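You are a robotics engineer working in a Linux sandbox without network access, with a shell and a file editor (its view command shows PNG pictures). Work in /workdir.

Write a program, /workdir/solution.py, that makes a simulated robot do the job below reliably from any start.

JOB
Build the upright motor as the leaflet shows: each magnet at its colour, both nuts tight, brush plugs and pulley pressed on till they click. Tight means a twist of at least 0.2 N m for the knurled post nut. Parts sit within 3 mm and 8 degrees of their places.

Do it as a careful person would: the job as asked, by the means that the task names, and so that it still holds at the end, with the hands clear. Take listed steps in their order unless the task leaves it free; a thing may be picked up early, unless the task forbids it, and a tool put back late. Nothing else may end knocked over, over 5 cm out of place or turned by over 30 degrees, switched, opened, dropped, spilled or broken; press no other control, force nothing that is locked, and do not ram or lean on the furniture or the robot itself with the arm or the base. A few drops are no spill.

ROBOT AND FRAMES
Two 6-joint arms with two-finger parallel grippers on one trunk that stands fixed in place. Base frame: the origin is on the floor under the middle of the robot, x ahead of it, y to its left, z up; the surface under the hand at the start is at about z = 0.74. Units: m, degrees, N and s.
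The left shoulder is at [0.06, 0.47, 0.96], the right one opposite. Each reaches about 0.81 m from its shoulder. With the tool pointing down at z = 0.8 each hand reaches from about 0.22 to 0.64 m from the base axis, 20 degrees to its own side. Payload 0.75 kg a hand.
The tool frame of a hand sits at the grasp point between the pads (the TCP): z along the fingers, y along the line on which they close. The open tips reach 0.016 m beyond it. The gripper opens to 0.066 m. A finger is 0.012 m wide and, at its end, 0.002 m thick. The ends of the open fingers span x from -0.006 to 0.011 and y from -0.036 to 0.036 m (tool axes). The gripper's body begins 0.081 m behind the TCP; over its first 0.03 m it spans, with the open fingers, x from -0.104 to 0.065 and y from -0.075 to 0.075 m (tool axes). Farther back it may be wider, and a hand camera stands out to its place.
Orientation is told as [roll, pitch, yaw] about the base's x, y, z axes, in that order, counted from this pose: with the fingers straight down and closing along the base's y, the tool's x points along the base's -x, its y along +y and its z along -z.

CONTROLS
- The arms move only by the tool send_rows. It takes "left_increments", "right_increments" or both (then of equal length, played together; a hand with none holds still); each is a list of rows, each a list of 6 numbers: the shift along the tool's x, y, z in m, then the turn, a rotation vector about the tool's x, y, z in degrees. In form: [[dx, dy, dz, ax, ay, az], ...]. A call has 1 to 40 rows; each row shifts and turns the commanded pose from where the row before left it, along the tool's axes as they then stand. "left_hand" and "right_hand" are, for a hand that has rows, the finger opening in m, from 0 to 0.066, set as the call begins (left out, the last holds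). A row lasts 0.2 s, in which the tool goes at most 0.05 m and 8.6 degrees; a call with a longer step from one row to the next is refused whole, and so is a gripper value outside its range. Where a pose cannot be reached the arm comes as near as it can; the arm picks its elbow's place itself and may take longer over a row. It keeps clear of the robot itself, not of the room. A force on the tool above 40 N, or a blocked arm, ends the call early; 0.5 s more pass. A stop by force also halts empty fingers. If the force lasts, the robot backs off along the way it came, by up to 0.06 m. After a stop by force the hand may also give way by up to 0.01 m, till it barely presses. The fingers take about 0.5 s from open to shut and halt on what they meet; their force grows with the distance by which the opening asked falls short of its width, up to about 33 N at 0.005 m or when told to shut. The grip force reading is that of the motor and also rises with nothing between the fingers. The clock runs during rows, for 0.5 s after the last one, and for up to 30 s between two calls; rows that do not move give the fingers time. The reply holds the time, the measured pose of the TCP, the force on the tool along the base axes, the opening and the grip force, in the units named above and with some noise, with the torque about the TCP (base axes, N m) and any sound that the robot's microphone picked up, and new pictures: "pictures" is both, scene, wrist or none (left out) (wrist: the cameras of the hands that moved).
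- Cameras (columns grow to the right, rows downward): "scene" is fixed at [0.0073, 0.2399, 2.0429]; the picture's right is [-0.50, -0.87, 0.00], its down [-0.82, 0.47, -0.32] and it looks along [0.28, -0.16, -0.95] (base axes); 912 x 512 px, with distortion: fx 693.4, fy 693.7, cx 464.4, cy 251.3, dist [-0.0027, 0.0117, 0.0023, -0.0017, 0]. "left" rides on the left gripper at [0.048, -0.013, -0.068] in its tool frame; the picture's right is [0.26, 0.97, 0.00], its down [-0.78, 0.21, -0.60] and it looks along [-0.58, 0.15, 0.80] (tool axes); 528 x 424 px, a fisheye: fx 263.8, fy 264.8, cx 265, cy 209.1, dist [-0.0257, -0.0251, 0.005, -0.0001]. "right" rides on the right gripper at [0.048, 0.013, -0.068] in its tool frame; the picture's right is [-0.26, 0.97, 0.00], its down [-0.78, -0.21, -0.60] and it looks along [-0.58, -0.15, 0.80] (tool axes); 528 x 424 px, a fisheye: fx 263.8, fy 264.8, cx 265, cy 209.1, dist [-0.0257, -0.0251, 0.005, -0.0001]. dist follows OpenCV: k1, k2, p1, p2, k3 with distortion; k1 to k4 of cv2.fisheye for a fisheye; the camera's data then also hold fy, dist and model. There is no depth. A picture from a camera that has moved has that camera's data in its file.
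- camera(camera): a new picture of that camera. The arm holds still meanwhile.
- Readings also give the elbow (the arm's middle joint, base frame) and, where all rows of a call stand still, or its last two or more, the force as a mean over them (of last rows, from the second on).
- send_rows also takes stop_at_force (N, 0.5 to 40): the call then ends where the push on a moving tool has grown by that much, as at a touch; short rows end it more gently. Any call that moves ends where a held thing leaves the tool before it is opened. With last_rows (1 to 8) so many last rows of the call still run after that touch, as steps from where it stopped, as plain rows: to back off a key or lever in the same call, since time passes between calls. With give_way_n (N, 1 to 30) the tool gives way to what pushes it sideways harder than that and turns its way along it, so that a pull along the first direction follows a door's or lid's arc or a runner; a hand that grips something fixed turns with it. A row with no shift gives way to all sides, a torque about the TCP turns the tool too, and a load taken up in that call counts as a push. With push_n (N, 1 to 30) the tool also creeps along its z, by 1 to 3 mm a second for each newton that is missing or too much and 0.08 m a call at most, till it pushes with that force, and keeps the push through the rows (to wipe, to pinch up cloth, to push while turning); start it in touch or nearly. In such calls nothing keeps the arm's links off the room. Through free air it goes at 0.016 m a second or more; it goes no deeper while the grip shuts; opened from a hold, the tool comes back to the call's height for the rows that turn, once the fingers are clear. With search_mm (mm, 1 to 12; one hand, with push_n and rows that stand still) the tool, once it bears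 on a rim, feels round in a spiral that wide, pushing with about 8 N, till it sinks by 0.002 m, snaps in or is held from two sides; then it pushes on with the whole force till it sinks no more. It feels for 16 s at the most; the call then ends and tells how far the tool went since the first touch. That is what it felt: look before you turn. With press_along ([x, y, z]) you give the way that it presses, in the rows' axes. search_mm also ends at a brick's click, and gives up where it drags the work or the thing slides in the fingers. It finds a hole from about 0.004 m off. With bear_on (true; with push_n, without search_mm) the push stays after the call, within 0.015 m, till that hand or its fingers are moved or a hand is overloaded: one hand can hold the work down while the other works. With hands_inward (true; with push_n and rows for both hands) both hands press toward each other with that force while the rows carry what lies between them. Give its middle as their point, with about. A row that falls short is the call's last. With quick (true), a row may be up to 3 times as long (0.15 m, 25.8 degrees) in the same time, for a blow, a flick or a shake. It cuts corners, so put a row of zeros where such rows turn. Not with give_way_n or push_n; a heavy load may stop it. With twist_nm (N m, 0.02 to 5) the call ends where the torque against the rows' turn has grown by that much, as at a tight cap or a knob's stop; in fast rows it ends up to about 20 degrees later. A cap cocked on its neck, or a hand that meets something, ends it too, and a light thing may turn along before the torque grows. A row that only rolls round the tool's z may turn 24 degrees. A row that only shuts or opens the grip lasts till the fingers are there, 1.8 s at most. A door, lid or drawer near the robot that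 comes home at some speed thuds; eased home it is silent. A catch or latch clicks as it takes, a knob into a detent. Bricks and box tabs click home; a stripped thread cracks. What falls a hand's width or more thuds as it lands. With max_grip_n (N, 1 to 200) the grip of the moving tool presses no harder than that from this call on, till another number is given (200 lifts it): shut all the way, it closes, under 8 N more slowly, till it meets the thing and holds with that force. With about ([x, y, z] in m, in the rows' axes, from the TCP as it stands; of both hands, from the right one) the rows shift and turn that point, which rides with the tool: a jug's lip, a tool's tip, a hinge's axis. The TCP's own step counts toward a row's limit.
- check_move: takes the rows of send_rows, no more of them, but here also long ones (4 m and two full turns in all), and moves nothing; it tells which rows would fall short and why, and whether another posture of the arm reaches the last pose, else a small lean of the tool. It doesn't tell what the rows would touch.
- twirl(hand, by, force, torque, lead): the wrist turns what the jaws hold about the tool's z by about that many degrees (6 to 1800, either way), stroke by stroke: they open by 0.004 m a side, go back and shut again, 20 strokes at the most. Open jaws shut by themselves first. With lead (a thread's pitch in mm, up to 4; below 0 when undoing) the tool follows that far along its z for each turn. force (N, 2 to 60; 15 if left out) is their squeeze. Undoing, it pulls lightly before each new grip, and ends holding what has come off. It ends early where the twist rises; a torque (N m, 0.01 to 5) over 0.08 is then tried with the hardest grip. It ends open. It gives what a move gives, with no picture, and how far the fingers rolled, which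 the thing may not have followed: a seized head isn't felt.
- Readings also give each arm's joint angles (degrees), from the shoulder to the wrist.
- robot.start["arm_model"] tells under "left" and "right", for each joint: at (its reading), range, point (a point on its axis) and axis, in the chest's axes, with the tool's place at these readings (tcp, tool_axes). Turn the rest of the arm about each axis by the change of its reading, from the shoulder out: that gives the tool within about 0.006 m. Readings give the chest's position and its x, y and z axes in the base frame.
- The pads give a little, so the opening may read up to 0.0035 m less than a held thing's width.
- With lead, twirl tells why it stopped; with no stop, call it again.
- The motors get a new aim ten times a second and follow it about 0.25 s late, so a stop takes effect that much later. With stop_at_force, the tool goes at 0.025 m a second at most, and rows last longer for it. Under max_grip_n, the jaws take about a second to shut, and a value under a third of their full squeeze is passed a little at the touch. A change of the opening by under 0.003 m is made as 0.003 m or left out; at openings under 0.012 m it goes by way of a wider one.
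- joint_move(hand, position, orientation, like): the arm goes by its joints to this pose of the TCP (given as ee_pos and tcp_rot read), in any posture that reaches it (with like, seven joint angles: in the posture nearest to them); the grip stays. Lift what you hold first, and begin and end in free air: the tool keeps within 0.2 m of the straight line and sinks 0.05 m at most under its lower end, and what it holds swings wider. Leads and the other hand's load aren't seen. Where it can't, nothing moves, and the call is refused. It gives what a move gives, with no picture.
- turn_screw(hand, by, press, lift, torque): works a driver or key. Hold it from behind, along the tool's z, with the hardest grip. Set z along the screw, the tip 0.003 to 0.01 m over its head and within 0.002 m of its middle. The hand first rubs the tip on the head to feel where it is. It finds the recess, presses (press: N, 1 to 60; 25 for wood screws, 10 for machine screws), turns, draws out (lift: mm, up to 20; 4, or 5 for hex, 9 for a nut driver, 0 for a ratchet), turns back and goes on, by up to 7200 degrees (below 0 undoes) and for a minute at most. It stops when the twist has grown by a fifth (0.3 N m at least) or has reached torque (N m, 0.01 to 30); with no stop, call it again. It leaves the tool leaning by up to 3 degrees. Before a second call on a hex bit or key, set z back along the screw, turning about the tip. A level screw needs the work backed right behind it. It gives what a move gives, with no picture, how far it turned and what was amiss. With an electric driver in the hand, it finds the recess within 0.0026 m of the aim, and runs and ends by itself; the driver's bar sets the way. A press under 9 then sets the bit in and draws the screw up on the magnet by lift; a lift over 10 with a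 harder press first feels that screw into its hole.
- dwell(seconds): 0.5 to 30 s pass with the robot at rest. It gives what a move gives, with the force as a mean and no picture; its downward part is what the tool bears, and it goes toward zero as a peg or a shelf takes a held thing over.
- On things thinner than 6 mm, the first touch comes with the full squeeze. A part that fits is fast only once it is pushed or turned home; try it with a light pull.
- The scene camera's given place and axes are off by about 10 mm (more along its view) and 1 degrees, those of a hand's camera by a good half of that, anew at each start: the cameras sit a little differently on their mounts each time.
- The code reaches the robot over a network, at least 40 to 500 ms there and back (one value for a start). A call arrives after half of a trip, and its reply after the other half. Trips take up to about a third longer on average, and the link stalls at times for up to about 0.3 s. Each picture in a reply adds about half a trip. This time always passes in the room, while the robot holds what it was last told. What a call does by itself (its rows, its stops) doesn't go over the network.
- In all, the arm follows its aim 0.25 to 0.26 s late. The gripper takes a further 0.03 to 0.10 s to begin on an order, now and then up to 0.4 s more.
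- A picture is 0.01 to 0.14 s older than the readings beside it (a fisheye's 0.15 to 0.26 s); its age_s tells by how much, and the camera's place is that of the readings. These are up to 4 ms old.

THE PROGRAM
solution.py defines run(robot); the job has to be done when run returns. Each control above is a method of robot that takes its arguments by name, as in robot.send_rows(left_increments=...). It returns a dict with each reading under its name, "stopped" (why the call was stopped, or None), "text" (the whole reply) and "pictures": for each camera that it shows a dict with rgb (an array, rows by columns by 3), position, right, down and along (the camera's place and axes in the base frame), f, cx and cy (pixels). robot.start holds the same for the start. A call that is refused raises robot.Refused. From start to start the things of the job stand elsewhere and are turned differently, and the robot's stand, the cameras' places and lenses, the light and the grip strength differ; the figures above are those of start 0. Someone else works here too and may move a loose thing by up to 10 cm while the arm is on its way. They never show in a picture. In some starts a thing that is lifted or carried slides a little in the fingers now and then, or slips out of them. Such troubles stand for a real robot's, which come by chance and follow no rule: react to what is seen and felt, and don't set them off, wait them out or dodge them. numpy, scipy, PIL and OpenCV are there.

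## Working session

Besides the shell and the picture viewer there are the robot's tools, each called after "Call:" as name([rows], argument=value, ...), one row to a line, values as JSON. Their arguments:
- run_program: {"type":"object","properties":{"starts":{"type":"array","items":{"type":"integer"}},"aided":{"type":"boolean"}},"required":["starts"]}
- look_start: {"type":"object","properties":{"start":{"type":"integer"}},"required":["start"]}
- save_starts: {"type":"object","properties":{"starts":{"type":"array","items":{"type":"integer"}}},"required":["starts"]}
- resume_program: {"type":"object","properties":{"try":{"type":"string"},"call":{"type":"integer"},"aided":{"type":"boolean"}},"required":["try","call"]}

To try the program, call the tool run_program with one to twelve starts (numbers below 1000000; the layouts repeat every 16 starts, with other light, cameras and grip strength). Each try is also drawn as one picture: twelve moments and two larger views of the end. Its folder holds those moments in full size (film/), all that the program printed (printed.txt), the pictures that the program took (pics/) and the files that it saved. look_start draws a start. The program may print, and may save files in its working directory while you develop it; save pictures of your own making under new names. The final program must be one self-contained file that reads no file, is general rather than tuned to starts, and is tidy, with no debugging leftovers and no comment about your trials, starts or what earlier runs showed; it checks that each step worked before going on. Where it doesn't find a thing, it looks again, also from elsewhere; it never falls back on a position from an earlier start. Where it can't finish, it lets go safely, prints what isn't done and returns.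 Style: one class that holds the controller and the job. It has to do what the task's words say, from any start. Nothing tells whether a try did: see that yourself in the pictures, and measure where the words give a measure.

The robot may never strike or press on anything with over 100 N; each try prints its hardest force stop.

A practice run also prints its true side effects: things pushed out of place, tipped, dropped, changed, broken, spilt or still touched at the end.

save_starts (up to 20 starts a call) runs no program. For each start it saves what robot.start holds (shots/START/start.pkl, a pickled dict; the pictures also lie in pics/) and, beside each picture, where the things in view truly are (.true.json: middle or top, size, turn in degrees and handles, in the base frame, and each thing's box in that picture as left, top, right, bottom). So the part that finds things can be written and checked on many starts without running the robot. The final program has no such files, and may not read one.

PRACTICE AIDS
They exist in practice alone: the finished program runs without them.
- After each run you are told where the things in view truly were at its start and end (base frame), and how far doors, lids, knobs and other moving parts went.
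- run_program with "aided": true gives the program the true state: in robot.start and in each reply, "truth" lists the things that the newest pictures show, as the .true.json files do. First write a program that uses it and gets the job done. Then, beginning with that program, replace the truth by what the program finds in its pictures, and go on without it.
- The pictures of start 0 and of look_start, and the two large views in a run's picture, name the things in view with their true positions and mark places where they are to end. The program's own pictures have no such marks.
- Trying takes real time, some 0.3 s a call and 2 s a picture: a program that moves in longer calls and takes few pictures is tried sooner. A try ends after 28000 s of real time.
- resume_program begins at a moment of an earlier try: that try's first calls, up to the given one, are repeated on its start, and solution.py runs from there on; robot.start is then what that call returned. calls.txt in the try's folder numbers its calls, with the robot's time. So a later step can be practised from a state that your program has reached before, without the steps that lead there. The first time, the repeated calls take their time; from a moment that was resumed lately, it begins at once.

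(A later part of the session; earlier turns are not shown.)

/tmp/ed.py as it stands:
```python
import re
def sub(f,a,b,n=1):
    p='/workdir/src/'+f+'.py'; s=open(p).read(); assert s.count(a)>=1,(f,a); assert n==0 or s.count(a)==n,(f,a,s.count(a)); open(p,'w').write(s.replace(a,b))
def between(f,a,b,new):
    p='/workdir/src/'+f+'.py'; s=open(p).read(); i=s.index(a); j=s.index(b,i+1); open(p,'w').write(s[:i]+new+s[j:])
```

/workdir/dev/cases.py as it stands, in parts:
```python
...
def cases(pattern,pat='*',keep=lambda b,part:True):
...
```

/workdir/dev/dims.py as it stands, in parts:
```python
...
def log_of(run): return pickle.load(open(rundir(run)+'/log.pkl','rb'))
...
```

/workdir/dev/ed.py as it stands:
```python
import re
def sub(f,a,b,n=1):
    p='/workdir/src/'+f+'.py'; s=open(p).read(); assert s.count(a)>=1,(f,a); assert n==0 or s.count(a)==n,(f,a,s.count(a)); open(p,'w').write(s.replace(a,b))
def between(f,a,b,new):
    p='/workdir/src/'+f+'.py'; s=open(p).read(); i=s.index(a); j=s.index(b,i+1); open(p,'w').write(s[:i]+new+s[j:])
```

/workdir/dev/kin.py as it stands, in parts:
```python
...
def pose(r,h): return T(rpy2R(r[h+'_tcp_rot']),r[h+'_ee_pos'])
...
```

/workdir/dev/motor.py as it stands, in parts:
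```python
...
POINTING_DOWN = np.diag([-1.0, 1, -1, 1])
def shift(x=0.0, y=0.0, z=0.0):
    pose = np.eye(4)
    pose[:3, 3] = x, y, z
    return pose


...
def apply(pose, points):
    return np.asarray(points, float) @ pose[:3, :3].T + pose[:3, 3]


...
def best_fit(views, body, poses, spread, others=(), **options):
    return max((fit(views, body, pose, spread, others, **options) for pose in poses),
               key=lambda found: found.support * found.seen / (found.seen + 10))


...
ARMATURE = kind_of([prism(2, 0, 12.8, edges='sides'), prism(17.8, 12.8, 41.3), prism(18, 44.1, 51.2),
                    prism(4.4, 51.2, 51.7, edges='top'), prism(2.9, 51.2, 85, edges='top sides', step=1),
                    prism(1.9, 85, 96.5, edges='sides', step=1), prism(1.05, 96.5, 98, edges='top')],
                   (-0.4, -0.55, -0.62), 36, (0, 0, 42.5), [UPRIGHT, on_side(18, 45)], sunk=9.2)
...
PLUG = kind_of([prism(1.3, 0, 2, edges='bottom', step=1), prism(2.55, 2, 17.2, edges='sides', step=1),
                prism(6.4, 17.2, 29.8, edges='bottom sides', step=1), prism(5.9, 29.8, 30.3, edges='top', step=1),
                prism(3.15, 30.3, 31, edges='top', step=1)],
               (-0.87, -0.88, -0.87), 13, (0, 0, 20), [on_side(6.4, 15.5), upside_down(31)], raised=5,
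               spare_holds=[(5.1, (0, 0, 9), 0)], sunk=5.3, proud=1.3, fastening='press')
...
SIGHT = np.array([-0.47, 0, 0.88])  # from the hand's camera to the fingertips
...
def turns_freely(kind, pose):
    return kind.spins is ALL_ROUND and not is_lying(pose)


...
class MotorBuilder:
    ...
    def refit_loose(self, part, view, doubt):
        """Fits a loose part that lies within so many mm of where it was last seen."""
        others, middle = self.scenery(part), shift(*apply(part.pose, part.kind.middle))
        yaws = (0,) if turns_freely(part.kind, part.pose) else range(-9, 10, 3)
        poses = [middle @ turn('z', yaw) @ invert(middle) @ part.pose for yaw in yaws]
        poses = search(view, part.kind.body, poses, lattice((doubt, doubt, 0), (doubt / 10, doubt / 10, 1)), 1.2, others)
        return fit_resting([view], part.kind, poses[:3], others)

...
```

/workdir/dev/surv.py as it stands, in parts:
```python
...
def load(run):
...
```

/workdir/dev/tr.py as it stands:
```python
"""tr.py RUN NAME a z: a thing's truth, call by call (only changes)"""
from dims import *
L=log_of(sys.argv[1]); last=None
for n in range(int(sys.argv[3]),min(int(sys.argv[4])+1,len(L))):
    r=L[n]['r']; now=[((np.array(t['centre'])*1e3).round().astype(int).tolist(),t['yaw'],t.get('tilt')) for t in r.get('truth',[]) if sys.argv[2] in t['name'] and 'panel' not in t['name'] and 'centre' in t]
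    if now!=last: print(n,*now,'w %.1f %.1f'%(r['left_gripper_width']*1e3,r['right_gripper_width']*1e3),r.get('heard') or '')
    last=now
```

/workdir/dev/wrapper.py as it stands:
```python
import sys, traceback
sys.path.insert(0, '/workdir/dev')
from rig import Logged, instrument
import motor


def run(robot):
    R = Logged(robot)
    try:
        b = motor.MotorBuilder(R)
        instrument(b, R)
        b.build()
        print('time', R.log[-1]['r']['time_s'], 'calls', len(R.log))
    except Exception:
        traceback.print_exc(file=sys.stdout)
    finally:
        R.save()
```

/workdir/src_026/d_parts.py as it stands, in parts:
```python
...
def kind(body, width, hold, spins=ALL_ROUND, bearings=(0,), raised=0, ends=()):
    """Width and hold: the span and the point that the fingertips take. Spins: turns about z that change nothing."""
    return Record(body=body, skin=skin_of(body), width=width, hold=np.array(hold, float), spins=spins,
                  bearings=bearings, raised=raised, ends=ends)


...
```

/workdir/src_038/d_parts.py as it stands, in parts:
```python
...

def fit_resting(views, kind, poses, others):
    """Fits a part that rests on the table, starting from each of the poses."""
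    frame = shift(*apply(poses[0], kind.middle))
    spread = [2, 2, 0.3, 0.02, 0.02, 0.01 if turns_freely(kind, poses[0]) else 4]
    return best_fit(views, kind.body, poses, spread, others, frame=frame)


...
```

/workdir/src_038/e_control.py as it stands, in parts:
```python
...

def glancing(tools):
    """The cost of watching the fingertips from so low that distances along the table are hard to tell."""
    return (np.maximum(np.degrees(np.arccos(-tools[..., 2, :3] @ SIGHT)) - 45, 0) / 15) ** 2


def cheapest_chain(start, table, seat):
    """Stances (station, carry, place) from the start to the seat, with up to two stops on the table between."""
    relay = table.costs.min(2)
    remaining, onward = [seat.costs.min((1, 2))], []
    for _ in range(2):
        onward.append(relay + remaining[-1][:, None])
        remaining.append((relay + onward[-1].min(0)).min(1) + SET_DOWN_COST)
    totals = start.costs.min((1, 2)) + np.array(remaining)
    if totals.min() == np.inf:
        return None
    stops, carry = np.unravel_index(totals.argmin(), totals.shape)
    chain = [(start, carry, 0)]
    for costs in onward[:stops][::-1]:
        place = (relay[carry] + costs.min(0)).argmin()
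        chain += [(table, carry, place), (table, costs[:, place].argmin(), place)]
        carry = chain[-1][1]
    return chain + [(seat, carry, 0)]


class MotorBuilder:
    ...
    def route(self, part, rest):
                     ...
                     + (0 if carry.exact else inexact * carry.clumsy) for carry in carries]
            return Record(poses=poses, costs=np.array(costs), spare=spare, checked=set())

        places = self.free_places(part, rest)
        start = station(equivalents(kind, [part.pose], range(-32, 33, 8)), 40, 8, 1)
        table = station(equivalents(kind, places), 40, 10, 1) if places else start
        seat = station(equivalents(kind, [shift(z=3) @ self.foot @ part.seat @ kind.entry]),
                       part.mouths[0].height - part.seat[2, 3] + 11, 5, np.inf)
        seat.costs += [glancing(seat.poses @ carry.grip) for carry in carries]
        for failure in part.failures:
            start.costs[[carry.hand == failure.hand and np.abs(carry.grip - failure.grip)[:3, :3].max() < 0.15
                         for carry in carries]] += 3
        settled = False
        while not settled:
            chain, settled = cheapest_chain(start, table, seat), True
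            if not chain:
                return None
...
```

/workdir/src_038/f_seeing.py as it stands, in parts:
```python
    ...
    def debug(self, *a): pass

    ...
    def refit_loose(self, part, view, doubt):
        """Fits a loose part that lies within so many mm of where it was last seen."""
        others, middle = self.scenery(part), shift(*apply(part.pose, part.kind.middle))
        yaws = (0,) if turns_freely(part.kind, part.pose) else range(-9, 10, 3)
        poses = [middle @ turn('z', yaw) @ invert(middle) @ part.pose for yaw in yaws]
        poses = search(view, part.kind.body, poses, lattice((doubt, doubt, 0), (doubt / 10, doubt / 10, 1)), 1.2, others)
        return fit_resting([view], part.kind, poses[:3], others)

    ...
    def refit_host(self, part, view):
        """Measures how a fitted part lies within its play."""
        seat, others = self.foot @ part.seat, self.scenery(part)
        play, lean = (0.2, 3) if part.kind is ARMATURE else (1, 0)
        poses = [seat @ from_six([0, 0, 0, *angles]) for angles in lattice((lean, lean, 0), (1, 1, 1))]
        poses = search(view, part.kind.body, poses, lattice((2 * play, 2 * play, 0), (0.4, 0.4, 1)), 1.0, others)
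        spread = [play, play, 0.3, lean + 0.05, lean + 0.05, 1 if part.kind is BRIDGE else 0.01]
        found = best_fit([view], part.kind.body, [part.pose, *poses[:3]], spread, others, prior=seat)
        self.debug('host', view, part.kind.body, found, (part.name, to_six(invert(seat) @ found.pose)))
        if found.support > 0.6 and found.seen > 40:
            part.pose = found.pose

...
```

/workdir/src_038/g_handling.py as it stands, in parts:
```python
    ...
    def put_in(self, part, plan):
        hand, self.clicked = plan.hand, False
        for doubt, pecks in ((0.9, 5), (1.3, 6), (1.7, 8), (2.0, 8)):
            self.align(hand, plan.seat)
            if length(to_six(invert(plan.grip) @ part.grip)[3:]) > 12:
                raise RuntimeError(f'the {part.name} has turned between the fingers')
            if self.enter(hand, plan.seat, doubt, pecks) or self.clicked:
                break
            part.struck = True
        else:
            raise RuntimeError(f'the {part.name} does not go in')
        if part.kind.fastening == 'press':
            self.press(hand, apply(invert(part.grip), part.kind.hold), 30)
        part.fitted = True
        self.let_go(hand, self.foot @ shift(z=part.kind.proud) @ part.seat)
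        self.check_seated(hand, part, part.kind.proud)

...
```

```bash
cd /workdir && W=140 dev/g 038_start23 526 584 "route|held|peck|dry|MISH|host|set down|shut|grasp|foot"; ./py dev/tr.py 038_start23 plug 565 592 | cut -c1-80;  ./show 038_start23 0592_held 0595_held 0597_host 0597_held
```

```text
526 foot sup 0.78 n 610 [-0.06 0.01 0.29 0. 0.01 -0.08]
526 route right plug [('r', 0.3), ('r', 0.2), ('l', 3.9), ('l', 3.1)] 10.0 10.0 13
533 at grasp [0.18 0.94 -0.53 0.07 -0.49 0.16] 0.49 -1.02 38.9 [-3.7, -2.2, 7.5]
534 shut 11.5 33.1 [-1.9, -1.7, 8.8]
536 held sup 0.80 n 92 [-0.16 -0.3 0. -0. -0. 0.01] loose [-0.24 -0.17 -0.86] slide 0.0 False
539 held sup 0.79 n 92 [0.01 -0.03 0. 0.03 -0. 0.09] loose [-0.04 0.07 -0.19] slide 0.0 False
541 set down [1.42 0.5 -0.46 0.02 0.02 0.03]
543 route right plug [('l', 3.9), ('l', 3.1)] 50.0 40.01 13
551 at grasp [-0. 0.48 -0.07 -0.05 0.1 0.1] 0.05 -0.87 38.6 [-5.0, 6.9, 5.4]
552 shut 11.5 32.9 [-4.9, 5.7, 4.2]
554 held sup 0.74 n 71 [-0.29 0.48 0. 0.04 -0. 0.01] loose [-0.13 0.14 -2.66] slide 0.0 False
559 held sup 0.88 n 67 [-0.16 -0.27 0. -0. -0. 0.] loose [-0.24 -0.11 2.59] slide -0.0 False
559 foot sup 0.85 n 355 [0.83 -0.74 -0.33 -0.01 0. -0.04]
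559 host sup 0.93 n 57 bridge [-0.47 -0.36 0.05 0. -0. 0.04]
561 held sup 0.88 n 68 [-0.01 -0.01 0. 0.01 -0. 0.] loose [-0.08 0.13 1.21] slide -0.0 False
561 foot sup 0.84 n 355 [0.02 0.03 0.34 0. 0. -0.08]
561 host sup 0.93 n 56 bridge [-0.6 -0.32 0.05 0. 0. 0.02]
562 dry [-0.31 0.45 5.29]
564 peck 83.42 [0. 0.] [0.39 -0.81 -1.82] [-0.3, 3.1, 8.1] 11.5
565 peck 83.42 [0. 0.3] [0.41 -0.25 -0.64] [0.0, 1.6, 6.0] 11.5
566 peck 83.42 [-0.3 0.6] [0.84 0.78 -0.82] [0.3, 2.0, 5.9] 11.5
567 peck 83.42 [-0.6 0.3] [0.57 0.32 -0.8] [1.3, 1.3, 6.9] 11.5
568 peck 83.42 [-0.6 0.3] [-1.12 0.55 -0.9] [-1.1, 4.2, 6.7] 11.5
569 peck 83.42 [-0.6 -0.6] [0.21 -1.22 -0.89] [0.5, 2.3, 7.2] 11.5
573 held sup 0.82 n 66 [-0.11 0.06 0. -0.28 0.74 -0.24] loose [-0.17 0.19 0.46] slide -0.0 True
573 foot sup 0.85 n 357 [0.05 -0.06 -0.2 -0. -0. 0.03]
573 host sup 0.94 n 56 bridge [-0.37 -0.32 0.05 0. 0. 0.04]
577 held sup 0.84 n 66 [0.24 0.25 0. -2.18 1.91 -0.94] loose [0.15 0.42 0.61] slide 0.0 True
577 foot sup 0.83 n 352 [-0.31 0.08 0.13 0. -0. 0.01]
577 host sup 0.87 n 53 bridge [-0.56 -0.32 0.02 0. -0. -0.05]
579 held sup 0.84 n 67 [0.02 0.07 0. -0.59 0.34 -0.33] loose [-0.07 0.24 0.33] slide -0.0 True
579 foot sup 0.84 n 364 [-0.08 0.32 -0.04 0. 0. 0.01]
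579 host sup 0.88 n 52 bridge [0.42 -0.31 0.03 0. 0. 0.03]
580 dry [-1.91 -2.03 4.1]
581 dry [-0.53 -0.13 1.52]
582 peck 83.31 [0. 0.] [-0.06 -1.43 -0.71] [1.5, 0.3, 3.9] 11.5
583 peck 83.31 [0. 0.3] [-1.02 -0.57 -0.99] [1.3, -1.2, 2.7] 11.5
584 peck 83.31 [0.3 0.3] [0.6 0.07 -0.71] [0.5, 0.5, 4.0] 11.5
565 ([399, -76, 822], -87.0, 0) ([400, -107, 838], 105.0, 7) w 11.5 38.4 
566 ([399, -76, 822], -87.0, 0) ([400, -106, 838], 105.0, 7) w 11.5 38.4 
567 ([399, -76, 822], -87.0, 0) ([400, -107, 838], 105.0, 9) w 11.5 38.4 
568 ([399, -76, 822], -87.0, 0) ([398, -107, 838], 105.0, 9) w 11.5 38.4 
569 ([399, -76, 822], -87.0, 0) ([399, -108, 838], 105.0, 9) w 11.5 38.4 
570 ([399, -76, 822], -87.0, 0) ([402, -109, 867], 105.0, 8) w 11.5 38.4 
571 ([399, -76, 822], -87.0, 0) ([401, -106, 855], 105.0, 8) w 11.5 38.4 
572 ([399, -76, 822], -87.0, 0) ([399, -108, 850], 105.0, 8) w 11.5 38.4 
574 ([399, -76, 822], -87.0, 0) ([401, -106, 848], 105.0, 7) w 11.5 38.4 
575 ([399, -76, 822], -87.0, 0) ([401, -106, 845], 105.0, 7) w 11.5 38.4 
576 ([399, -76, 822], -87.0, 0) ([400, -106, 844], 105.0, 7) w 11.5 38.4 
578 ([399, -76, 822], -87.0, 0) ([399, -107, 845], 104.0, 6) w 11.5 38.4 
579 ([399, -76, 822], -87.0, 0) ([399, -107, 844], 104.0, 6) w 11.5 38.4 
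580 ([399, -76, 822], -87.0, 0) ([398, -107, 843], 104.0, 6) w 11.5 38.4 
581 ([399, -76, 822], -87.0, 0) ([399, -106, 840], 104.0, 6) w 11.5 38.4 
582 ([399, -76, 822], -87.0, 0) ([400, -107, 838], 104.0, 6) w 11.5 38.4 
583 ([399, -76, 822], -87.0, 0) ([399, -106, 838], 104.0, 7) w 11.5 38.4 
584 ([399, -76, 822], -87.0, 0) ([401, -105, 838], 104.0, 7) w 11.5 38.4 
585 ([399, -76, 822], -87.0, 0) ([400, -105, 838], 104.0, 7) w 11.5 38.4 
586 ([399, -76, 822], -87.0, 0) ([401, -107, 838], 104.0, 9) w 11.5 38.4 
587 ([399, -76, 822], -87.0, 0) ([400, -105, 838], 104.0, 8) w 11.5 38.4 
588 ([399, -76, 822], -87.0, 0) ([401, -105, 838], 104.0, 10) w 11.5 38.4 
589 ([399, -76, 822], -87.0, 0) ([402, -106, 869], 104.0, 11) w 11.5 38.4 
590 ([399, -76, 822], -87.0, 0) ([402, -106, 854], 104.0, 11) w 11.5 38.4 
591 ([399, -76, 822], -87.0, 0) ([401, -106, 852], 104.0, 11) w 11.5 38.4 
```

View /workdir/v/a.png

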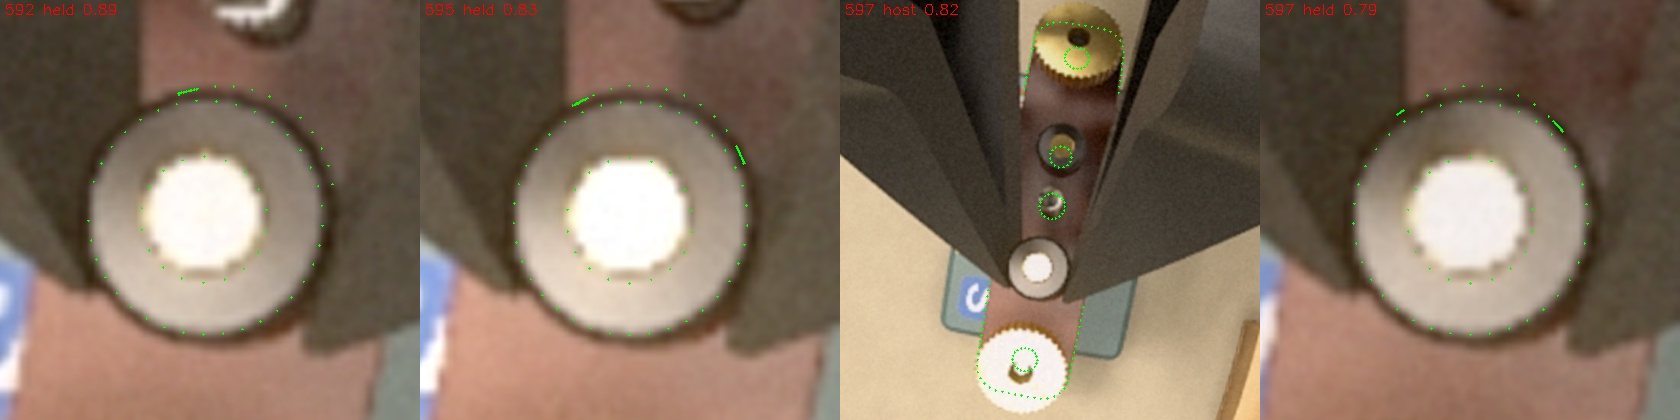

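```bash
cd /workdir && ./py dev/tr.py 038_start23 plug 552 565 | cut -c1-80; cat > dev/plugs.py <<'E'
"""per plug insertion: hand, lean, view angle to the axis, pecks"""
from dims import *
import re
for run in sorted(glob.glob('/workdir/runs/03[1358]_*')+glob.glob('/workdir/runs/039_*')+glob.glob('/workdir/runs/0[4-9]*')):
    if len(sys.argv)>1 and run.split('/')[-1]<sys.argv[1] or not os.path.exists(run+'/log.pkl'): continue
    lines=open(run+'/debug.txt').read().split('\n'); L=None; out=[]
    for i,l in enumerate(lines):
        m=re.match(r"(\d+) route (\w+) plug \[\('(\w)', [\d.]+\), \('\w', [\d.]+\)\] ([\d.]+) ([\d.]+)",l)
        if not m: continue
        seg=[]
        for k in lines[i+1:]:
            if ' route ' in k or 'DONE' in k: break
            seg.append(k)
        pk=[k for k in seg if ' peck ' in k]
        if not pk: continue
        L=L or log_of(run.split('/')[-1]); n=int(pk[0].split()[0]); hand={'l':'left','r':'right'}[m[3]]
        R=Rotation.from_euler('xyz',L[n]['r'][hand+'_tcp_rot'],degrees=True).as_matrix()@POINTING_DOWN[:3,:3]
        tl=[[t.get('tilt') for t in L[j]['r'].get('truth',[]) if 'brush plug' in t['name'] and t['centre'][2]>.83] for j in (n-3,int(pk[-1].split()[0])-1)]
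        out.append(f"{m[3]}{float(m[5]):.0f} v{np.degrees(np.arccos(-R[2]@SIGHT)):.0f} p{len(pk)} t{tl[0]}{tl[1]}"+(' FAIL' if any('MISHAP' in k for k in seg) else ''))
    if out: print(run.split('/')[-1],' | '.join(out),flush=True)
E
./py dev/plugs.py
```

```text
552 ([399, -76, 822], -87.0, 0) ([307, 28, 747], -50.0, 90) w 11.5 38.4 
553 ([399, -76, 822], -87.0, 0) ([305, 27, 766], -50.0, 90) w 11.5 38.4 
554 ([399, -76, 822], -87.0, 0) ([304, 27, 766], -50.0, 90) w 11.5 38.4 
555 ([399, -76, 822], -87.0, 0) ([384, -63, 889], 55.0, 28) w 11.5 38.4 
556 ([399, -76, 822], -87.0, 0) ([406, -103, 868], 104.0, 1) w 11.5 38.4 
557 ([399, -76, 822], -87.0, 0) ([399, -104, 854], 104.0, 0) w 11.5 38.4 
558 ([399, -76, 822], -87.0, 0) ([399, -104, 852], 104.0, 0) w 11.5 38.4 
560 ([399, -76, 822], -87.0, 0) ([399, -105, 845], 104.0, 0) w 11.5 38.4 
562 ([399, -76, 822], -87.0, 0) ([399, -105, 844], 104.0, 0) w 11.5 38.4 
563 ([399, -76, 822], -87.0, 0) ([399, -106, 837], 104.0, 0) w 11.5 38.4 
565 ([399, -76, 822], -87.0, 0) ([400, -107, 838], 105.0, 7) w 11.5 38.4 
031_start1 r50 v22 p1 t[0][0] | r40 v13 p4 t[0][3] FAIL | r40 v13 p4 t[1][4] FAIL | r45 v18 p4 t[1][4]
031_start12 r45 v16 p3 t[1][3] | l40 v12 p1 t[0][0]
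031_start2 l40 v16 p1 t[1][1] | r45 v18 p7 t[2][5] FAIL | r45 v18 p21 t[2][4] FAIL | r50 v80 p27 t[1][0] FAIL | l40 v17 p16 t[0][5] FAIL | l60 v36 p13 t[0][4] FAIL
033_start18 l40 v16 p1 t[0][0] | r40 v14 p2 t[1][0]
033_start41 r45 v16 p1 t[0][0] | l50 v23 p1 t[1][1]
035_start43 r45 v18 p4 t[1][3] | r40 v14 p12 t[1][7]
035_start48 r45 v16 p1 t[0][0] | l60 v30 p1 t[0][0]
035_start52 r45 v17 p1 t[1][1] | l45 v16 p2 t[0][1]
035_start54 r45 v19 p1 t[0][0] | r45 v19 p1 t[1][1]
035_start56 r50 v22 p1 t[0][0] | r40 v13 p2 t[2][3]
038_start23 r60 v30 p1 t[1][1] | l40 v13 p22 t[0][12] FAIL | l40 v13 p2 t[1][1]
038_start26 r45 v16 p1 t[0][0] | l40 v11 p1 t[0][1]
038_start31 r40 v12 p1 t[0][0] | l45 v17 p1 t[0][0]
038_start46 r50 v23 p1 t[1][1] | r10 v40 p2 t[3][2]
038_start60 r45 v18 p3 t[1][3] | l40 v11 p1 t[0][0]
038_start77 l40 v18 p1 t[1][0] | l50 v27 p1 t[1][1]
```

```bash
cd /workdir && cat dev/cases.py; sed -n 1,140p src/c_vision.py
```

```text
"""iterate over recorded measurement cases with the current code"""
from dims import *
import fnmatch
def runs(pat='*'): return [d.split('/')[-2] for p in pat.split(',') for d in sorted(glob.glob(f'/workdir/runs/{p}*/cases'))]
def cases(pattern,pat='*',keep=lambda b,part:True):
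    for run in runs(pat):
        files=sorted(glob.glob(f'{rundir(run)}/cases/*.pkl')); sel=[f for f in files if fnmatch.fnmatch(os.path.basename(f)[5:-4],pattern)]
        if not sel or not os.path.exists(rundir(run)+'/log.pkl'): continue
        L=log_of(run); b=blank(); restore(b,b.robot,files[0])
        ft=[t for l in L[:50] for t in l['r'].get('truth',[]) if 'foot' in t['name']]
        C=b.foot@invert(true_pose(ft[-1])) if ft else None; sight0=len(b.sightings)
        for f in sel:
            restore(b,b.robot,f); n=b.robot.base; name=os.path.basename(f)[:-4].split('_')[-1].replace('-',' ')
            for p in b.parts.values(): p.mouths=([s[3] for s in STEPS if s[0]==p.name]+[None])[0]; p.seat=([s[2] for s in STEPS if s[0]==p.name]+[None])[0]
            r=L[n]['r']; hand=[h for h in r['pictures'] if h!='scene'][0]
            part=b.parts.get(name) or b.arms[hand].held
            if not keep(b,part): continue
            v=view_at(b,L,n); b.debug=lambda *a:None
            if b.arms[hand].held and 'refit_held' not in f: v.obstacles.append((b.arms[hand].held.kind.body,b.carried(hand)))
            t=None
            if part is not None and C is not None and b.surveys==1:
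                key={'ring':'yoke ring'}.get(part.name,part.name.replace('left ','').replace('right ',''))
                at=apply(b.carried(hand) if b.arms[hand].held is part else part.pose,part.kind.middle)
                ts=[dict(t,at=apply(C,np.array(t['centre'])*1e3),yaw=t['yaw']+heading(C[:2,0])) for t in r.get('truth',[]) if key in t['name'] and 'centre' in t and 'panel' not in t['name']]
                t=min(ts,key=lambda t:length(t['at']-at),default=None)
            yield Record(run=run,n=n,b=b,view=v,hand=hand,part=part,truth=t,C=C,reply=r)
        del L
# ------------------------------------------------------------------ vision

CELL, MARGIN = 1.5, 48


def make_view(picture):
    """A hand camera's picture, with its pose and the (body, pose) pairs that stand in front of it."""
    smooth = cv2.GaussianBlur(picture['rgb'].astype(np.float32), (0, 0), 0.6)
    return Record(lens=picture, smooth=smooth, camera=np.eye(4), obstacles=[])


def project(view, points):
    lens, p = view.lens, apply(invert(view.camera), points)
    k, off_axis = lens['dist'], length(p[..., :2]) + 1e-12
    angle = np.minimum(np.arctan2(off_axis, p[..., 2]), 1.3)
    a = angle * angle
    scale = angle * (1 + a * (k[0] + a * (k[1] + a * (k[2] + a * k[3])))) / off_axis
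    return np.stack([lens['f'] * p[..., 0] * scale + lens['cx'], lens['fy'] * p[..., 1] * scale + lens['cy']], -1)


def in_picture(view, pixels, margin=4):
    rows, columns = view.smooth.shape[:2]
    u, v = pixels[..., 0], pixels[..., 1]
    return ((u > margin) & (v > margin) & (u < columns - 1 - margin) & (v < rows - 1 - margin)
            & (np.hypot(u - view.lens['cx'], v - view.lens['cy']) < view.lens['f'] - 4 - margin))


def in_sight(view, points, others=(), pad=0.4):
    seen = in_picture(view, project(view, points))
    for body, pose in [*view.obstacles, *others]:
        back = invert(pose)
        seen[seen] = ~hidden(body, apply(back, points[seen]), apply(back, view.camera[:3, 3]), pad)
    return seen


def colours_at(view, pixels):
    grid = pixels.reshape(len(pixels), -1, 2).astype(np.float32)
    found = cv2.remap(view.smooth, grid[..., 0], grid[..., 1], cv2.INTER_LINEAR, borderMode=cv2.BORDER_REPLICATE)
    return found.reshape(*pixels.shape[:-1], 3)


def visible_edges(view, body, pose, others=()):
    """Points on the edges in sight, their pixels, their normals in the picture and their weights."""
    eye = apply(invert(pose), view.camera[:3, 3])
    edges = outline(body, eye)
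    edges = edges[~hidden(body, edges[:, :3], eye)]
    edges = edges[in_sight(view, apply(pose, edges[:, :3]), others)]
    points = apply(pose, edges[:, :3])
    pixels = project(view, points)
    along = (project(view, points + 0.05 * edges[:, 3:6] @ pose[:3, :3].T) - pixels) / 0.05
    scale = length(along) + 1e-9
    return points, pixels, along[:, ::-1] * [1, -1] / scale[:, None], edges[:, 6] * np.minimum(scale / 1.5, 1)


def hue_first(colours):
    return (colours - 0.75 * colours.mean(-1, keepdims=True)).astype(np.float32)


def nearest_edges(view, pixels, normals, reach, vivid=False):
    """Distance along each normal to the best edge in the picture, and that edge's strength."""
    steps = np.arange(-reach - 1.5, reach + 1.51, 0.5)
    across = pixels[:, None] + steps[None, :, None] * normals[:, None]
    profile = sum(colours_at(view, across + k * (normals[:, ::-1] * [-1, 1])[:, None]) for k in (-1, 0, 1)) / 3
    profile = hue_first(profile) if vivid else profile
    slope, steps = length(profile[:, 4:] - profile[:, :-4]) / 2, steps[2:-2]
    middle = slope[:, 1:-1]
    peak = (middle >= slope[:, :-2]) & (middle > slope[:, 2:]) & (middle > 3)
    merit = np.where(peak, np.minimum(middle, 30) ** 0.7 * np.exp(-0.5 * (steps[1:-1] / (0.7 * reach)) ** 2), 0)
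    i, k = np.arange(len(pixels)), merit.argmax(1) + 1
    a, b, c = slope[i, k - 1], slope[i, k], slope[i, k + 1]
    distance = steps[k] + np.clip(0.25 * (a - c) / np.minimum(a - 2 * b + c, -1e-6), -0.25, 0.25)
    return distance, np.where(merit.max(1) > 0, b, 0)


def edge_maps(view, blur, vivid):
    """Edge strength in eight directions, blurred by so many pixels."""
    image = hue_first(view.smooth) if vivid else view.smooth
    gx, gy = (cv2.Sobel(image, cv2.CV_32F, *order, scale=1 / 8) for order in ((1, 0), (0, 1)))
    xx, yy, xy = (gx * gx).sum(2), (gy * gy).sum(2), (gx * gy).sum(2)
    strength = np.sqrt(xx + yy)
    strength = np.clip((strength - 1.5) / (strength + 6), 0, 1)
    maps = [(strength * (np.maximum(((xx - yy) * c + 2 * xy * s) / (xx + yy + 1e-6), 0) ** 2 - 0.2))
            for c, s in (polar(1, 45 * k).astype(np.float32) for k in range(8))]
    return np.stack([cv2.GaussianBlur(m, (0, 0), blur) for m in maps])


def search(view, body, poses, shifts, blur, others=(), samples=100):
    """Each of the poses under the shift that matches the picture best, the best match first."""
    maps, matches = edge_maps(view, blur, body[0].vivid), []
    for pose in poses:
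        found, scores = visible_edges(view, body, pose, others), np.zeros(len(shifts))
        if len(found[0]) > 5:
            stride = -(-len(found[0]) // samples)
            points, _, normals, weights = (a[::stride] for a in found)
            way = np.round(np.arctan2(normals[:, 1], normals[:, 0]) * 8 / np.pi).astype(int) % 8
            pixels = project(view, points + shifts[:, None])
            inside = in_picture(view, pixels)
            u, v = np.moveaxis(np.where(inside[..., None], pixels + 0.5, 0).astype(int), -1, 0)
            scores = (maps[way, v, u] * inside) @ weights / (weights.sum() + 5 / stride)
        matches.append((scores.max(), shift(*shifts[scores.argmax()]) @ pose))
    return [pose for _, pose in sorted(matches, key=lambda match: -match[0])]


def fit(views, body, pose, spread, others=(), frame=None, prior=None, reaches=(4, 3, 2, 2)):
    """Fits a body's edges to the pictures. Spread is how far it may lie from the prior, along and about the frame.

    The result tells the pose, the share of the edges that were found there, and the weight of those in sight.
    """
    prior = pose if prior is None else prior
    frame = prior if frame is None else frame
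    back, stiffness = invert(frame), 1 / np.square(spread, dtype=float)
    state = to_six(back @ pose @ invert(prior) @ frame)
    result = Record(pose=pose, support=0.0, seen=0.0)
    for reach in reaches:
        rows = [np.zeros((0, 9))]
        for view in views:
            points, pixels, normals, weights = visible_edges(view, body, result.pose, others)
            if len(points):
                gain = np.stack([((project(view, points + 0.05 * axis) - pixels) * normals).sum(1) / 0.05
                                 for axis in frame[:3, :3].T], 1)
                rows.append(np.c_[gain, np.radians(np.cross(apply(back, points) - state[:3], gain)),
                                  np.transpose(nearest_edges(view, pixels, normals, reach, body[0].vivid)), weights])
        rows = np.vstack(rows)
        if len(rows) < 6:
            return Record(pose=result.pose, support=0.0, seen=0.0)
        gain, (distance, strength, weights) = rows[:, :6], rows[:, 6:].T
        step = np.zeros(6)
        for scale in reach / np.arange(1, 5):
            trust = weights * np.minimum(strength, 16) / 16 / (1 + ((distance - gain @ step) / scale) ** 2)
            step = np.linalg.solve(gain.T @ (gain * trust[:, None]) + np.diag(stiffness),
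                                   gain.T @ (trust * distance) - stiffness * state)
        state = to_six(shift(*(state[:3] + step[:3])) @ from_six([0, 0, 0, *step[3:]]) @ from_six([0, 0, 0, *state[3:]]))
        matched = (strength > 4) * np.exp(-((distance - gain @ step) / 1.1) ** 4)
        result = Record(pose=frame @ from_six(state) @ back @ prior, support=weights @ matched / weights.sum(),
                        seen=weights.sum())
    return result


def best_fit(views, body, poses, spread, others=(), **options):
    return max((fit(views, body, pose, spread, others, **options) for pose in poses),
```

```bash
cd /workdir && cat > /tmp/t.py <<'E'
from cases import *
import motor as m, collections
st=collections.defaultdict(list)
for c in cases('confirm_*','038_,035_start5'):
    b,p=c.b,c.part; row=[]
    for dz in (0.3,1.0,2.0):
        def fr(views,kind,poses,others):
            return best_fit(views,kind.body,poses,[2,2,dz,.02,.02,0.01 if turns_freely(kind,poses[0]) else 4],others,frame=shift(*apply(poses[0],kind.middle)))
        m.fit_resting=fr
        f=b.refit_loose(p,c.view,6); row+=[f.support,f.pose[2,3]-p.pose[2,3]]
    st[p.name.split()[-1]].append(row)
    if min(row[::2])<.62: print(c.run,c.n,p.name,np.round(row,2))
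for k,v in st.items(): v=np.array(v); v=v[v[:,0]>.35]; print(k,len(v),v.mean(0).round(2),v.min(0).round(2)[::2],v.std(0).round(2)[1::2])
E
./py /tmp/t.py
```

```text
038_start23 456 left plug [0.47 0.33 0.72 2.26 0.75 2.62]
038_start23 470 left plug [0.53 0.31 0.73 2.2  0.74 2.53]
038_start46 235 bridge [ 0.02 -0.01  0.02 -0.09  0.02 -0.15]
038_start60 466 left plug [0.08 0.01 0.08 0.1  0.08 0.35]
038_start77 164 collar [ 0.   -0.    0.   -0.01  0.   -0.16]
ring 18 [0.83 0.37 0.83 0.52 0.83 0.53] [0.76 0.75 0.75] [0.46 0.65 0.67]
magnet 42 [ 0.86 -0.12  0.88 -0.57  0.88 -0.77] [0.71 0.72 0.72] [0.14 0.55 0.7 ]
armature 18 [ 0.79 -0.07  0.8  -0.25  0.8  -0.31] [0.71 0.72 0.71] [0.14 0.55 0.7 ]
collar 18 [0.83 0.03 0.83 0.17 0.84 0.28] [0.74 0.74 0.74] [0.07 0.39 0.66]
bridge 22 [ 0.9  -0.05  0.9  -0.09  0.9  -0.09] [0.78 0.79 0.79] [0.43 0.68 0.71]
nut 40 [ 0.88  0.01  0.88 -0.01  0.88 -0.04] [0.74 0.74 0.74] [0.14 0.48 0.6 ]
plug 66 [0.81 0.05 0.83 0.23 0.83 0.27] [0.47 0.72 0.73] [0.16 0.7  0.88]
pulley 22 [ 0.76 -0.26  0.78 -0.83  0.78 -1.  ] [0.65 0.67 0.67] [0.17 0.47 0.56]
```

```bash
cd /workdir && cat > /tmp/e.py <<'E'
from ed import *
sub('d_parts','''def fit_resting(views, kind, poses, others):
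    """Fits a part that rests on the table, starting from each of the poses."""''','''def fit_resting(views, kind, poses, others, unevenness=0.3):
    """Fits a part that rests on the table, starting from each of the poses."""''')
sub('d_parts',"spread = [2, 2, 0.3, 0.02, 0.02,","spread = [2, 2, unevenness, 0.02, 0.02,")
sub('f_seeing',"return fit_resting([view], part.kind, poses[:3], others)","return fit_resting([view], part.kind, poses[:3], others, 1.0)")
sub('f_seeing',"play, lean = (0.2, 3) if part.kind is ARMATURE else (1, 0)","play, lean = (0.2, 0.5 if self.parts['bridge'].fitted else 3) if part.kind is ARMATURE else (1, 0)")
between('e_control',"def glancing(","def cheapest_chain",'''def poor_sight(tools, kind):
    """The cost of watching a held part from so low that distances are hard to tell, or from so high that it hides its pin."""
    angle = np.degrees(np.arccos(-tools[..., 2, :3] @ SIGHT))
    return (np.maximum(angle - 45, 0) / 15) ** 2 + (kind is PLUG) * (np.maximum(23 - angle, 0) / 6) ** 2


''')
sub('e_control',"glancing(seat.poses @ carry.grip)","poor_sight(seat.poses @ carry.grip, kind)")
sub('g_handling',"part.kind.hold), 30)","part.kind.hold), 25)")
E
./py /tmp/e.py && ./build && ./py dev/fake.py 6 2>&1 | tail -2; W=120 dev/g 038_start31 0 999 "foot sup|DONE|tight|extra|centred" | awk '/DONE/{print substr($0,1,40); next} /foot sup/{gsub(/[\[\]]/,""); if ($7*$7+$8*$8>1.2 || $12*$12>0.6) print; next} /tight|extra/{print}'
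```

```text
time 948.0000000000019 calls 386
calls 385 time 948 /tmp/tmpfsi5u9jj
70 DONE ring t=216 [('steel yok', [450, 
104 DONE red magnet t=286 [('red magne',
136 foot sup 0.84 n 258 -1.29 0.38 -1.04 0.02 -0.01 0.14
136 DONE blue magnet t=350 [('red magne'
154 foot sup 0.81 n 246 1.21 1.31 0.16 -0.01 -0. -0.22
170 DONE armature t=433 [('copper ar', [
200 DONE collar t=511 [('white thr', [45
230 DONE bridge t=578 [('brown bea', [45
314 tightened 23.8 -16.38 0.11 [-0.37 46.57 89.14]
315 extra 23.8 -9.68 -0.32
319 DONE left nut t=809 [('knurled p', [
357 foot sup 0.79 n 114 -0.71 -0.22 0.04 -0. 0. -0.85
365 foot sup 0.77 n 103 -1.8 -0.49 -0.03 0. -0. -1.07
393 foot sup 0.70 n 106 -2.33 -0.7 -0.01 -0. 0. -1.95
409 foot sup 0.69 n 104 -2.37 -0.71 -0.01 -0. -0. -1.93
418 tightened 23.5 18.19 -0.42 [-1.56 -42.17 86.82]
432 tightened 23.5 -18.96 -0.03 [-1.88 -45.6 87.]
433 extra 23.5 -12.07 -0.45
437 DONE right nut t=1090 [('knurled p',
478 foot sup 0.86 n 367 -0.93 0.86 -0.36 0.02 -0. -0.13
490 DONE left plug t=1228 [('black bru',
538 DONE right plug t=1348 [('black bru'
558 foot sup 0.74 n 482 -0.18 1.12 -0.62 0.03 -0. -0.09
572 DONE pulley t=1429 [('yellow dr', [4
```

View /workdir/runs/038_start31/film.png

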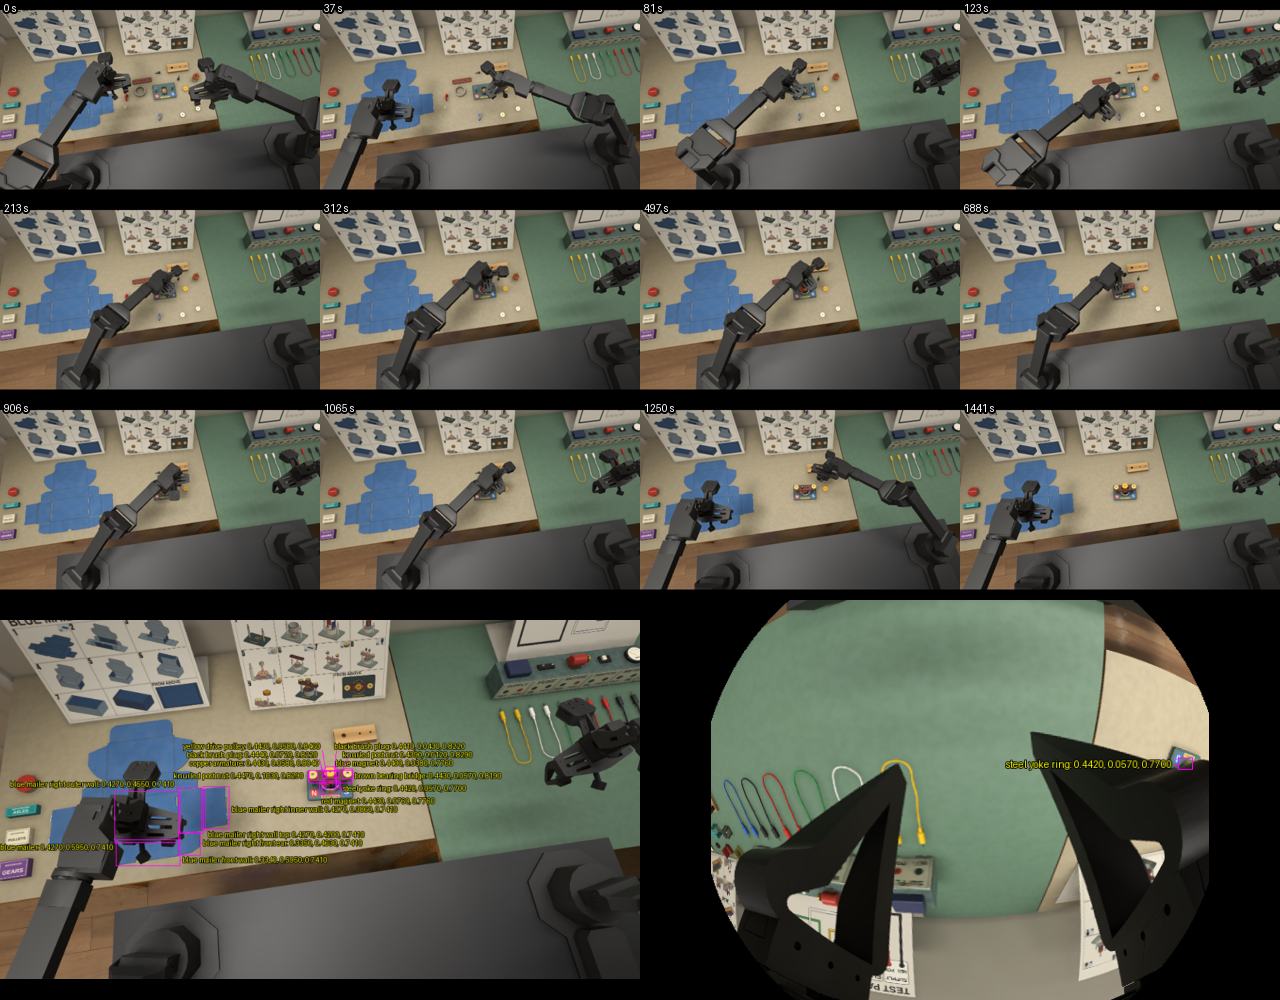

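```bash
cd /workdir && ls runs/038_start31 runs/038_start31/film | grep -v "^ck_" | tr '\n' ' '; W=120 dev/g 038_start31 345 435 "foot sup|centred|placed|stopped|loaded|tight|extra" | cut -c1-100; ./py dev/tr.py 038_start31 "motor foot" 345 435 | cut -c1-60
```

```text
runs/038_start31: calls.txt cases dbg debug.txt film film.png log.pkl pics printed.txt solution.py  runs/038_start31/film: 00_0s.png 01_37s.png 02_81s.png 03_123s.png 04_213s.png 05_312s.png 06_497s.png 07_688s.png 08_906s.png 09_1065s.png 10_1250s.png 11_1441s.png 347 foot sup 0.85 n 177 [0.08 -0.62 -0.07 -0.01 0. -0.18]
352 centred 1 [-0.32 1.92 0.41]
353 foot sup 0.89 n 114 [-0.34 -0.03 -0.02 -0. -0. 0.1]
353 placed sup 0.82 n 146 [0.16 0.16 6.57 -0.46 0.42 0.]
356 centred 1 [-0.35 1.32 -1.08]
357 foot sup 0.79 n 114 [-0.71 -0.22 0.04 -0. 0. -0.85]
357 placed sup 0.81 n 146 [0.03 0.1 6.1 -0.82 0.77 0.]
364 centred 3 [1.15 0.67 0.6]
365 foot sup 0.77 n 103 [-1.8 -0.49 -0.03 0. -0. -1.07]
365 placed sup 0.79 n 146 [0.36 0.02 5.61 -0.99 0.2 0.]
372 centred 3 [0.6 0.84 -1.7]
373 foot sup 0.88 n 93 [0.66 0.09 -0.04 -0. -0. -0.23]
373 placed sup 0.82 n 145 [0.03 0.1 4.8 -0.57 1.28 -0.]
376 centred 1 [-0.07 -0.29 0.75]
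377 foot sup 0.89 n 105 [-0.13 -0.18 -0.01 0. 0. -0.23]
377 placed sup 0.83 n 144 [0.06 0.19 3.55 -0.46 1.29 -0.]
382 centred 2 [0.87 0.81 1.26]
383 foot sup 0.89 n 99 [-0.23 0.26 0.06 -0. 0. 0.18]
383 placed sup 0.81 n 146 [0.32 -0.02 3.1 -0.93 0.08 -0.]
392 centred 3 [1.36 -0.64 1.52]
393 foot sup 0.70 n 106 [-2.33 -0.7 -0.01 -0. 0. -1.95]
393 placed sup 0.76 n 145 [0.63 0.21 2.69 0.06 -0.37 0.]
398 centred 2 [0.72 1.3 -0.32]
399 foot sup 0.87 n 91 [0.57 -0.67 -0.05 0. -0. 0.44]
399 placed sup 0.76 n 145 [0.13 0.03 1.93 -1.27 1.12 -0.]
408 centred 3 [0.65 1.21 2.03]
409 foot sup 0.69 n 104 [-2.37 -0.71 -0.01 -0. -0. -1.93]
409 placed sup 0.78 n 144 [0.49 0.2 0.98 -0.48 -0.71 -0.]
410 stopped  21 (left hand): the torque grew by the amount asked
415 centred 2 [0.09 1.19 -0.94]
417 loaded 23.8 [-1.9 -45.77 87.51] [-6.0, 6.5, 0.1]
418 tightened 23.5 18.19 -0.42 [-1.56 -42.17 86.82]
428 centred 3 [1.7 -1.39 2.08]
430 loaded 23.8 [-0.51 -46.26 87.02] [1.8, -2.7, 2.6]
431 stopped  6 (left hand): the torque grew by the amount asked
432 tightened 23.5 -18.96 -0.03 [-1.88 -45.6 87.]
433 extra 23.5 -12.07 -0.45
345 ([449, 60, 786], -90.0, 0) w 50.4 62.2 
358 ([447, 60, 786], -92.0, 0) w 24.0 62.2 
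384 ([445, 59, 786], -94.0, 0) w 24.0 62.2 
394 ([445, 59, 786], -93.0, 0) w 23.5 62.2 
400 ([443, 58, 786], -95.0, 0) w 24.0 62.2 
410 ([444, 57, 786], -95.0, 0) w 23.5 62.2 
416 ([443, 57, 786], -95.0, 0) w 23.8 62.2 
```

```bash
cd /workdir && ./py - <<'E'
import cv2,json
im=cv2.imread('start0/pics/000_scene.png'); print(im.shape)
cv2.imwrite('v/a.png',cv2.resize(im[130:380,280:720],None,fx=2.6,fy=2.6,interpolation=cv2.INTER_CUBIC))
import glob
for f in glob.glob('shots/0/pics/*scene*.true.json'):
    d=json.load(open(f)); print(d.keys()); print({k for t in d['things'] for k in t})
E
```

```text
(512, 912, 3)
dict_keys(['time_s', 'things'])
{'yaw', 'name', 'foot_top_z', 'tilt', 'axis', 'size', 'box', 'centre', 'shut_open', 'moves', 'handles', 'now', 'pivot'}
```

View /workdir/v/a.png

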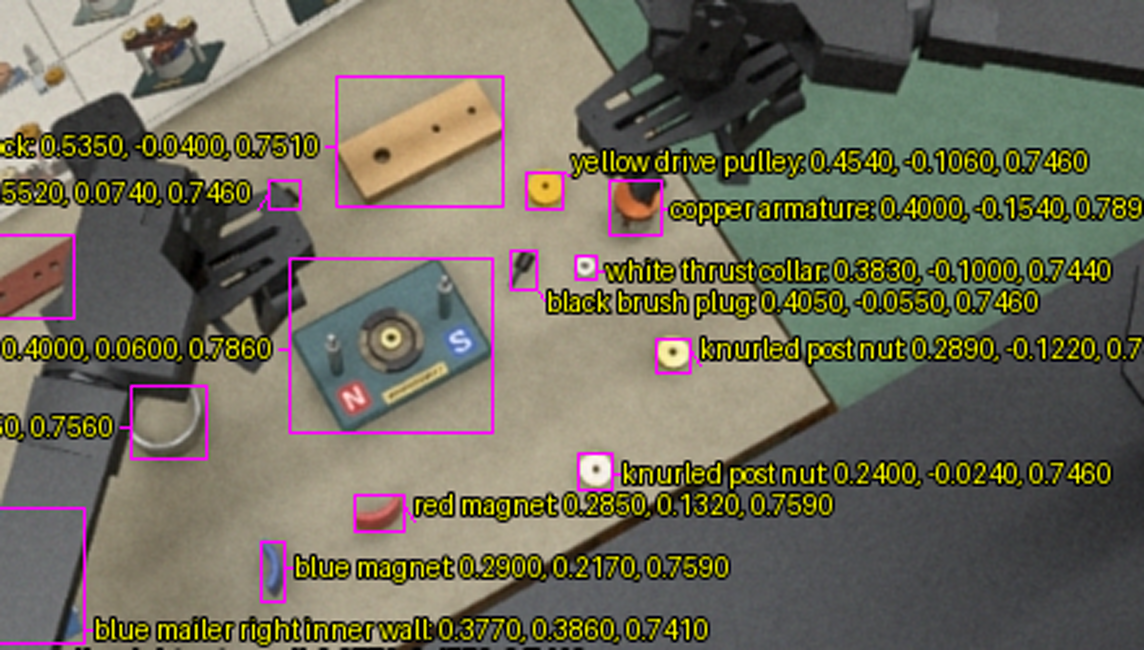

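```bash
cd /workdir && cat > dev/nuts.py <<'E'
"""per nut: grip force, free-roll friction torque, torque after each tightening"""
from dims import *
for run in sorted(glob.glob('/workdir/runs/0[3-9]*')):
    if run.split('/')[-1]<sys.argv[1] or not os.path.exists(run+'/log.pkl'): continue
    lines=open(run+'/debug.txt').read().split('\n'); out=[]
    if not any(' extra ' in l for l in lines): continue
    L=log_of(run.split('/')[-1])
    def tz(n):
        r=L[n]['r']; h='left' if 'left_increments' in L[n]['kw'] else 'right'
        R=Rotation.from_euler('xyz',r[h+'_tcp_rot'],degrees=True).as_matrix()@POINTING_DOWN[:3,:3]
        return np.dot(r[h+'_torque'],R[:,2]),r[h+'_finger_force']
    free=[]; tries=0
    for l in lines:
        w=l.split()
        if len(w)>1 and w[1]=='placed' and int(w[0])+1<len(L) and L[int(w[0])+1]['kw'].get('max_grip_n')==9: free.append(tz(int(w[0])+1)[0])
        if len(w)>1 and w[1]=='tightened': tries+=1
        if len(w)>1 and w[1]=='extra': t,g=tz(int(w[0])); out.append(f"grip {g:.0f} free {np.mean(free):.2f} end {t:.2f} net {np.mean(free)-t:.2f} x{tries}"); free=[]; tries=0
    print(run.split('/')[-1],' | '.join(out),flush=True)
E
./py dev/nuts.py 035
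```

```text
035_start43 grip 30 free -0.08 end -0.43 net 0.35 x1 | grip 30 free -0.08 end -0.39 net 0.31 x1
035_start48 grip 33 free -0.10 end -0.50 net 0.40 x1 | grip 33 free -0.09 end -0.47 net 0.38 x1
035_start52 grip 33 free -0.10 end -0.46 net 0.36 x1 | grip 33 free -0.09 end -0.47 net 0.38 x1
035_start54 grip 33 free -0.09 end -0.41 net 0.32 x1 | grip 33 free -0.09 end -0.45 net 0.36 x1
035_start56 grip 33 free -0.11 end -0.45 net 0.34 x1 | grip 33 free -0.09 end -0.47 net 0.38 x1
038_start23 grip 33 free -0.10 end -0.44 net 0.34 x1 | grip 33 free -0.10 end -0.43 net 0.33 x1
038_start26 grip 25 free -0.08 end -0.31 net 0.23 x1 | grip 26 free -0.08 end -0.34 net 0.26 x1
038_start31 grip 33 free -0.09 end -0.32 net 0.23 x1 | grip 33 free -0.10 end -0.45 net 0.35 x2
038_start46 grip 33 free -0.11 end -0.47 net 0.36 x1 | grip 33 free -0.10 end -0.46 net 0.36 x1
038_start60 grip 33 free -0.11 end -0.43 net 0.32 x1 | grip 33 free -0.11 end -0.46 net 0.34 x1
038_start77 grip 32 free -0.11 end -0.41 net 0.30 x1 | grip 33 free -0.09 end -0.32 net 0.23 x2
```

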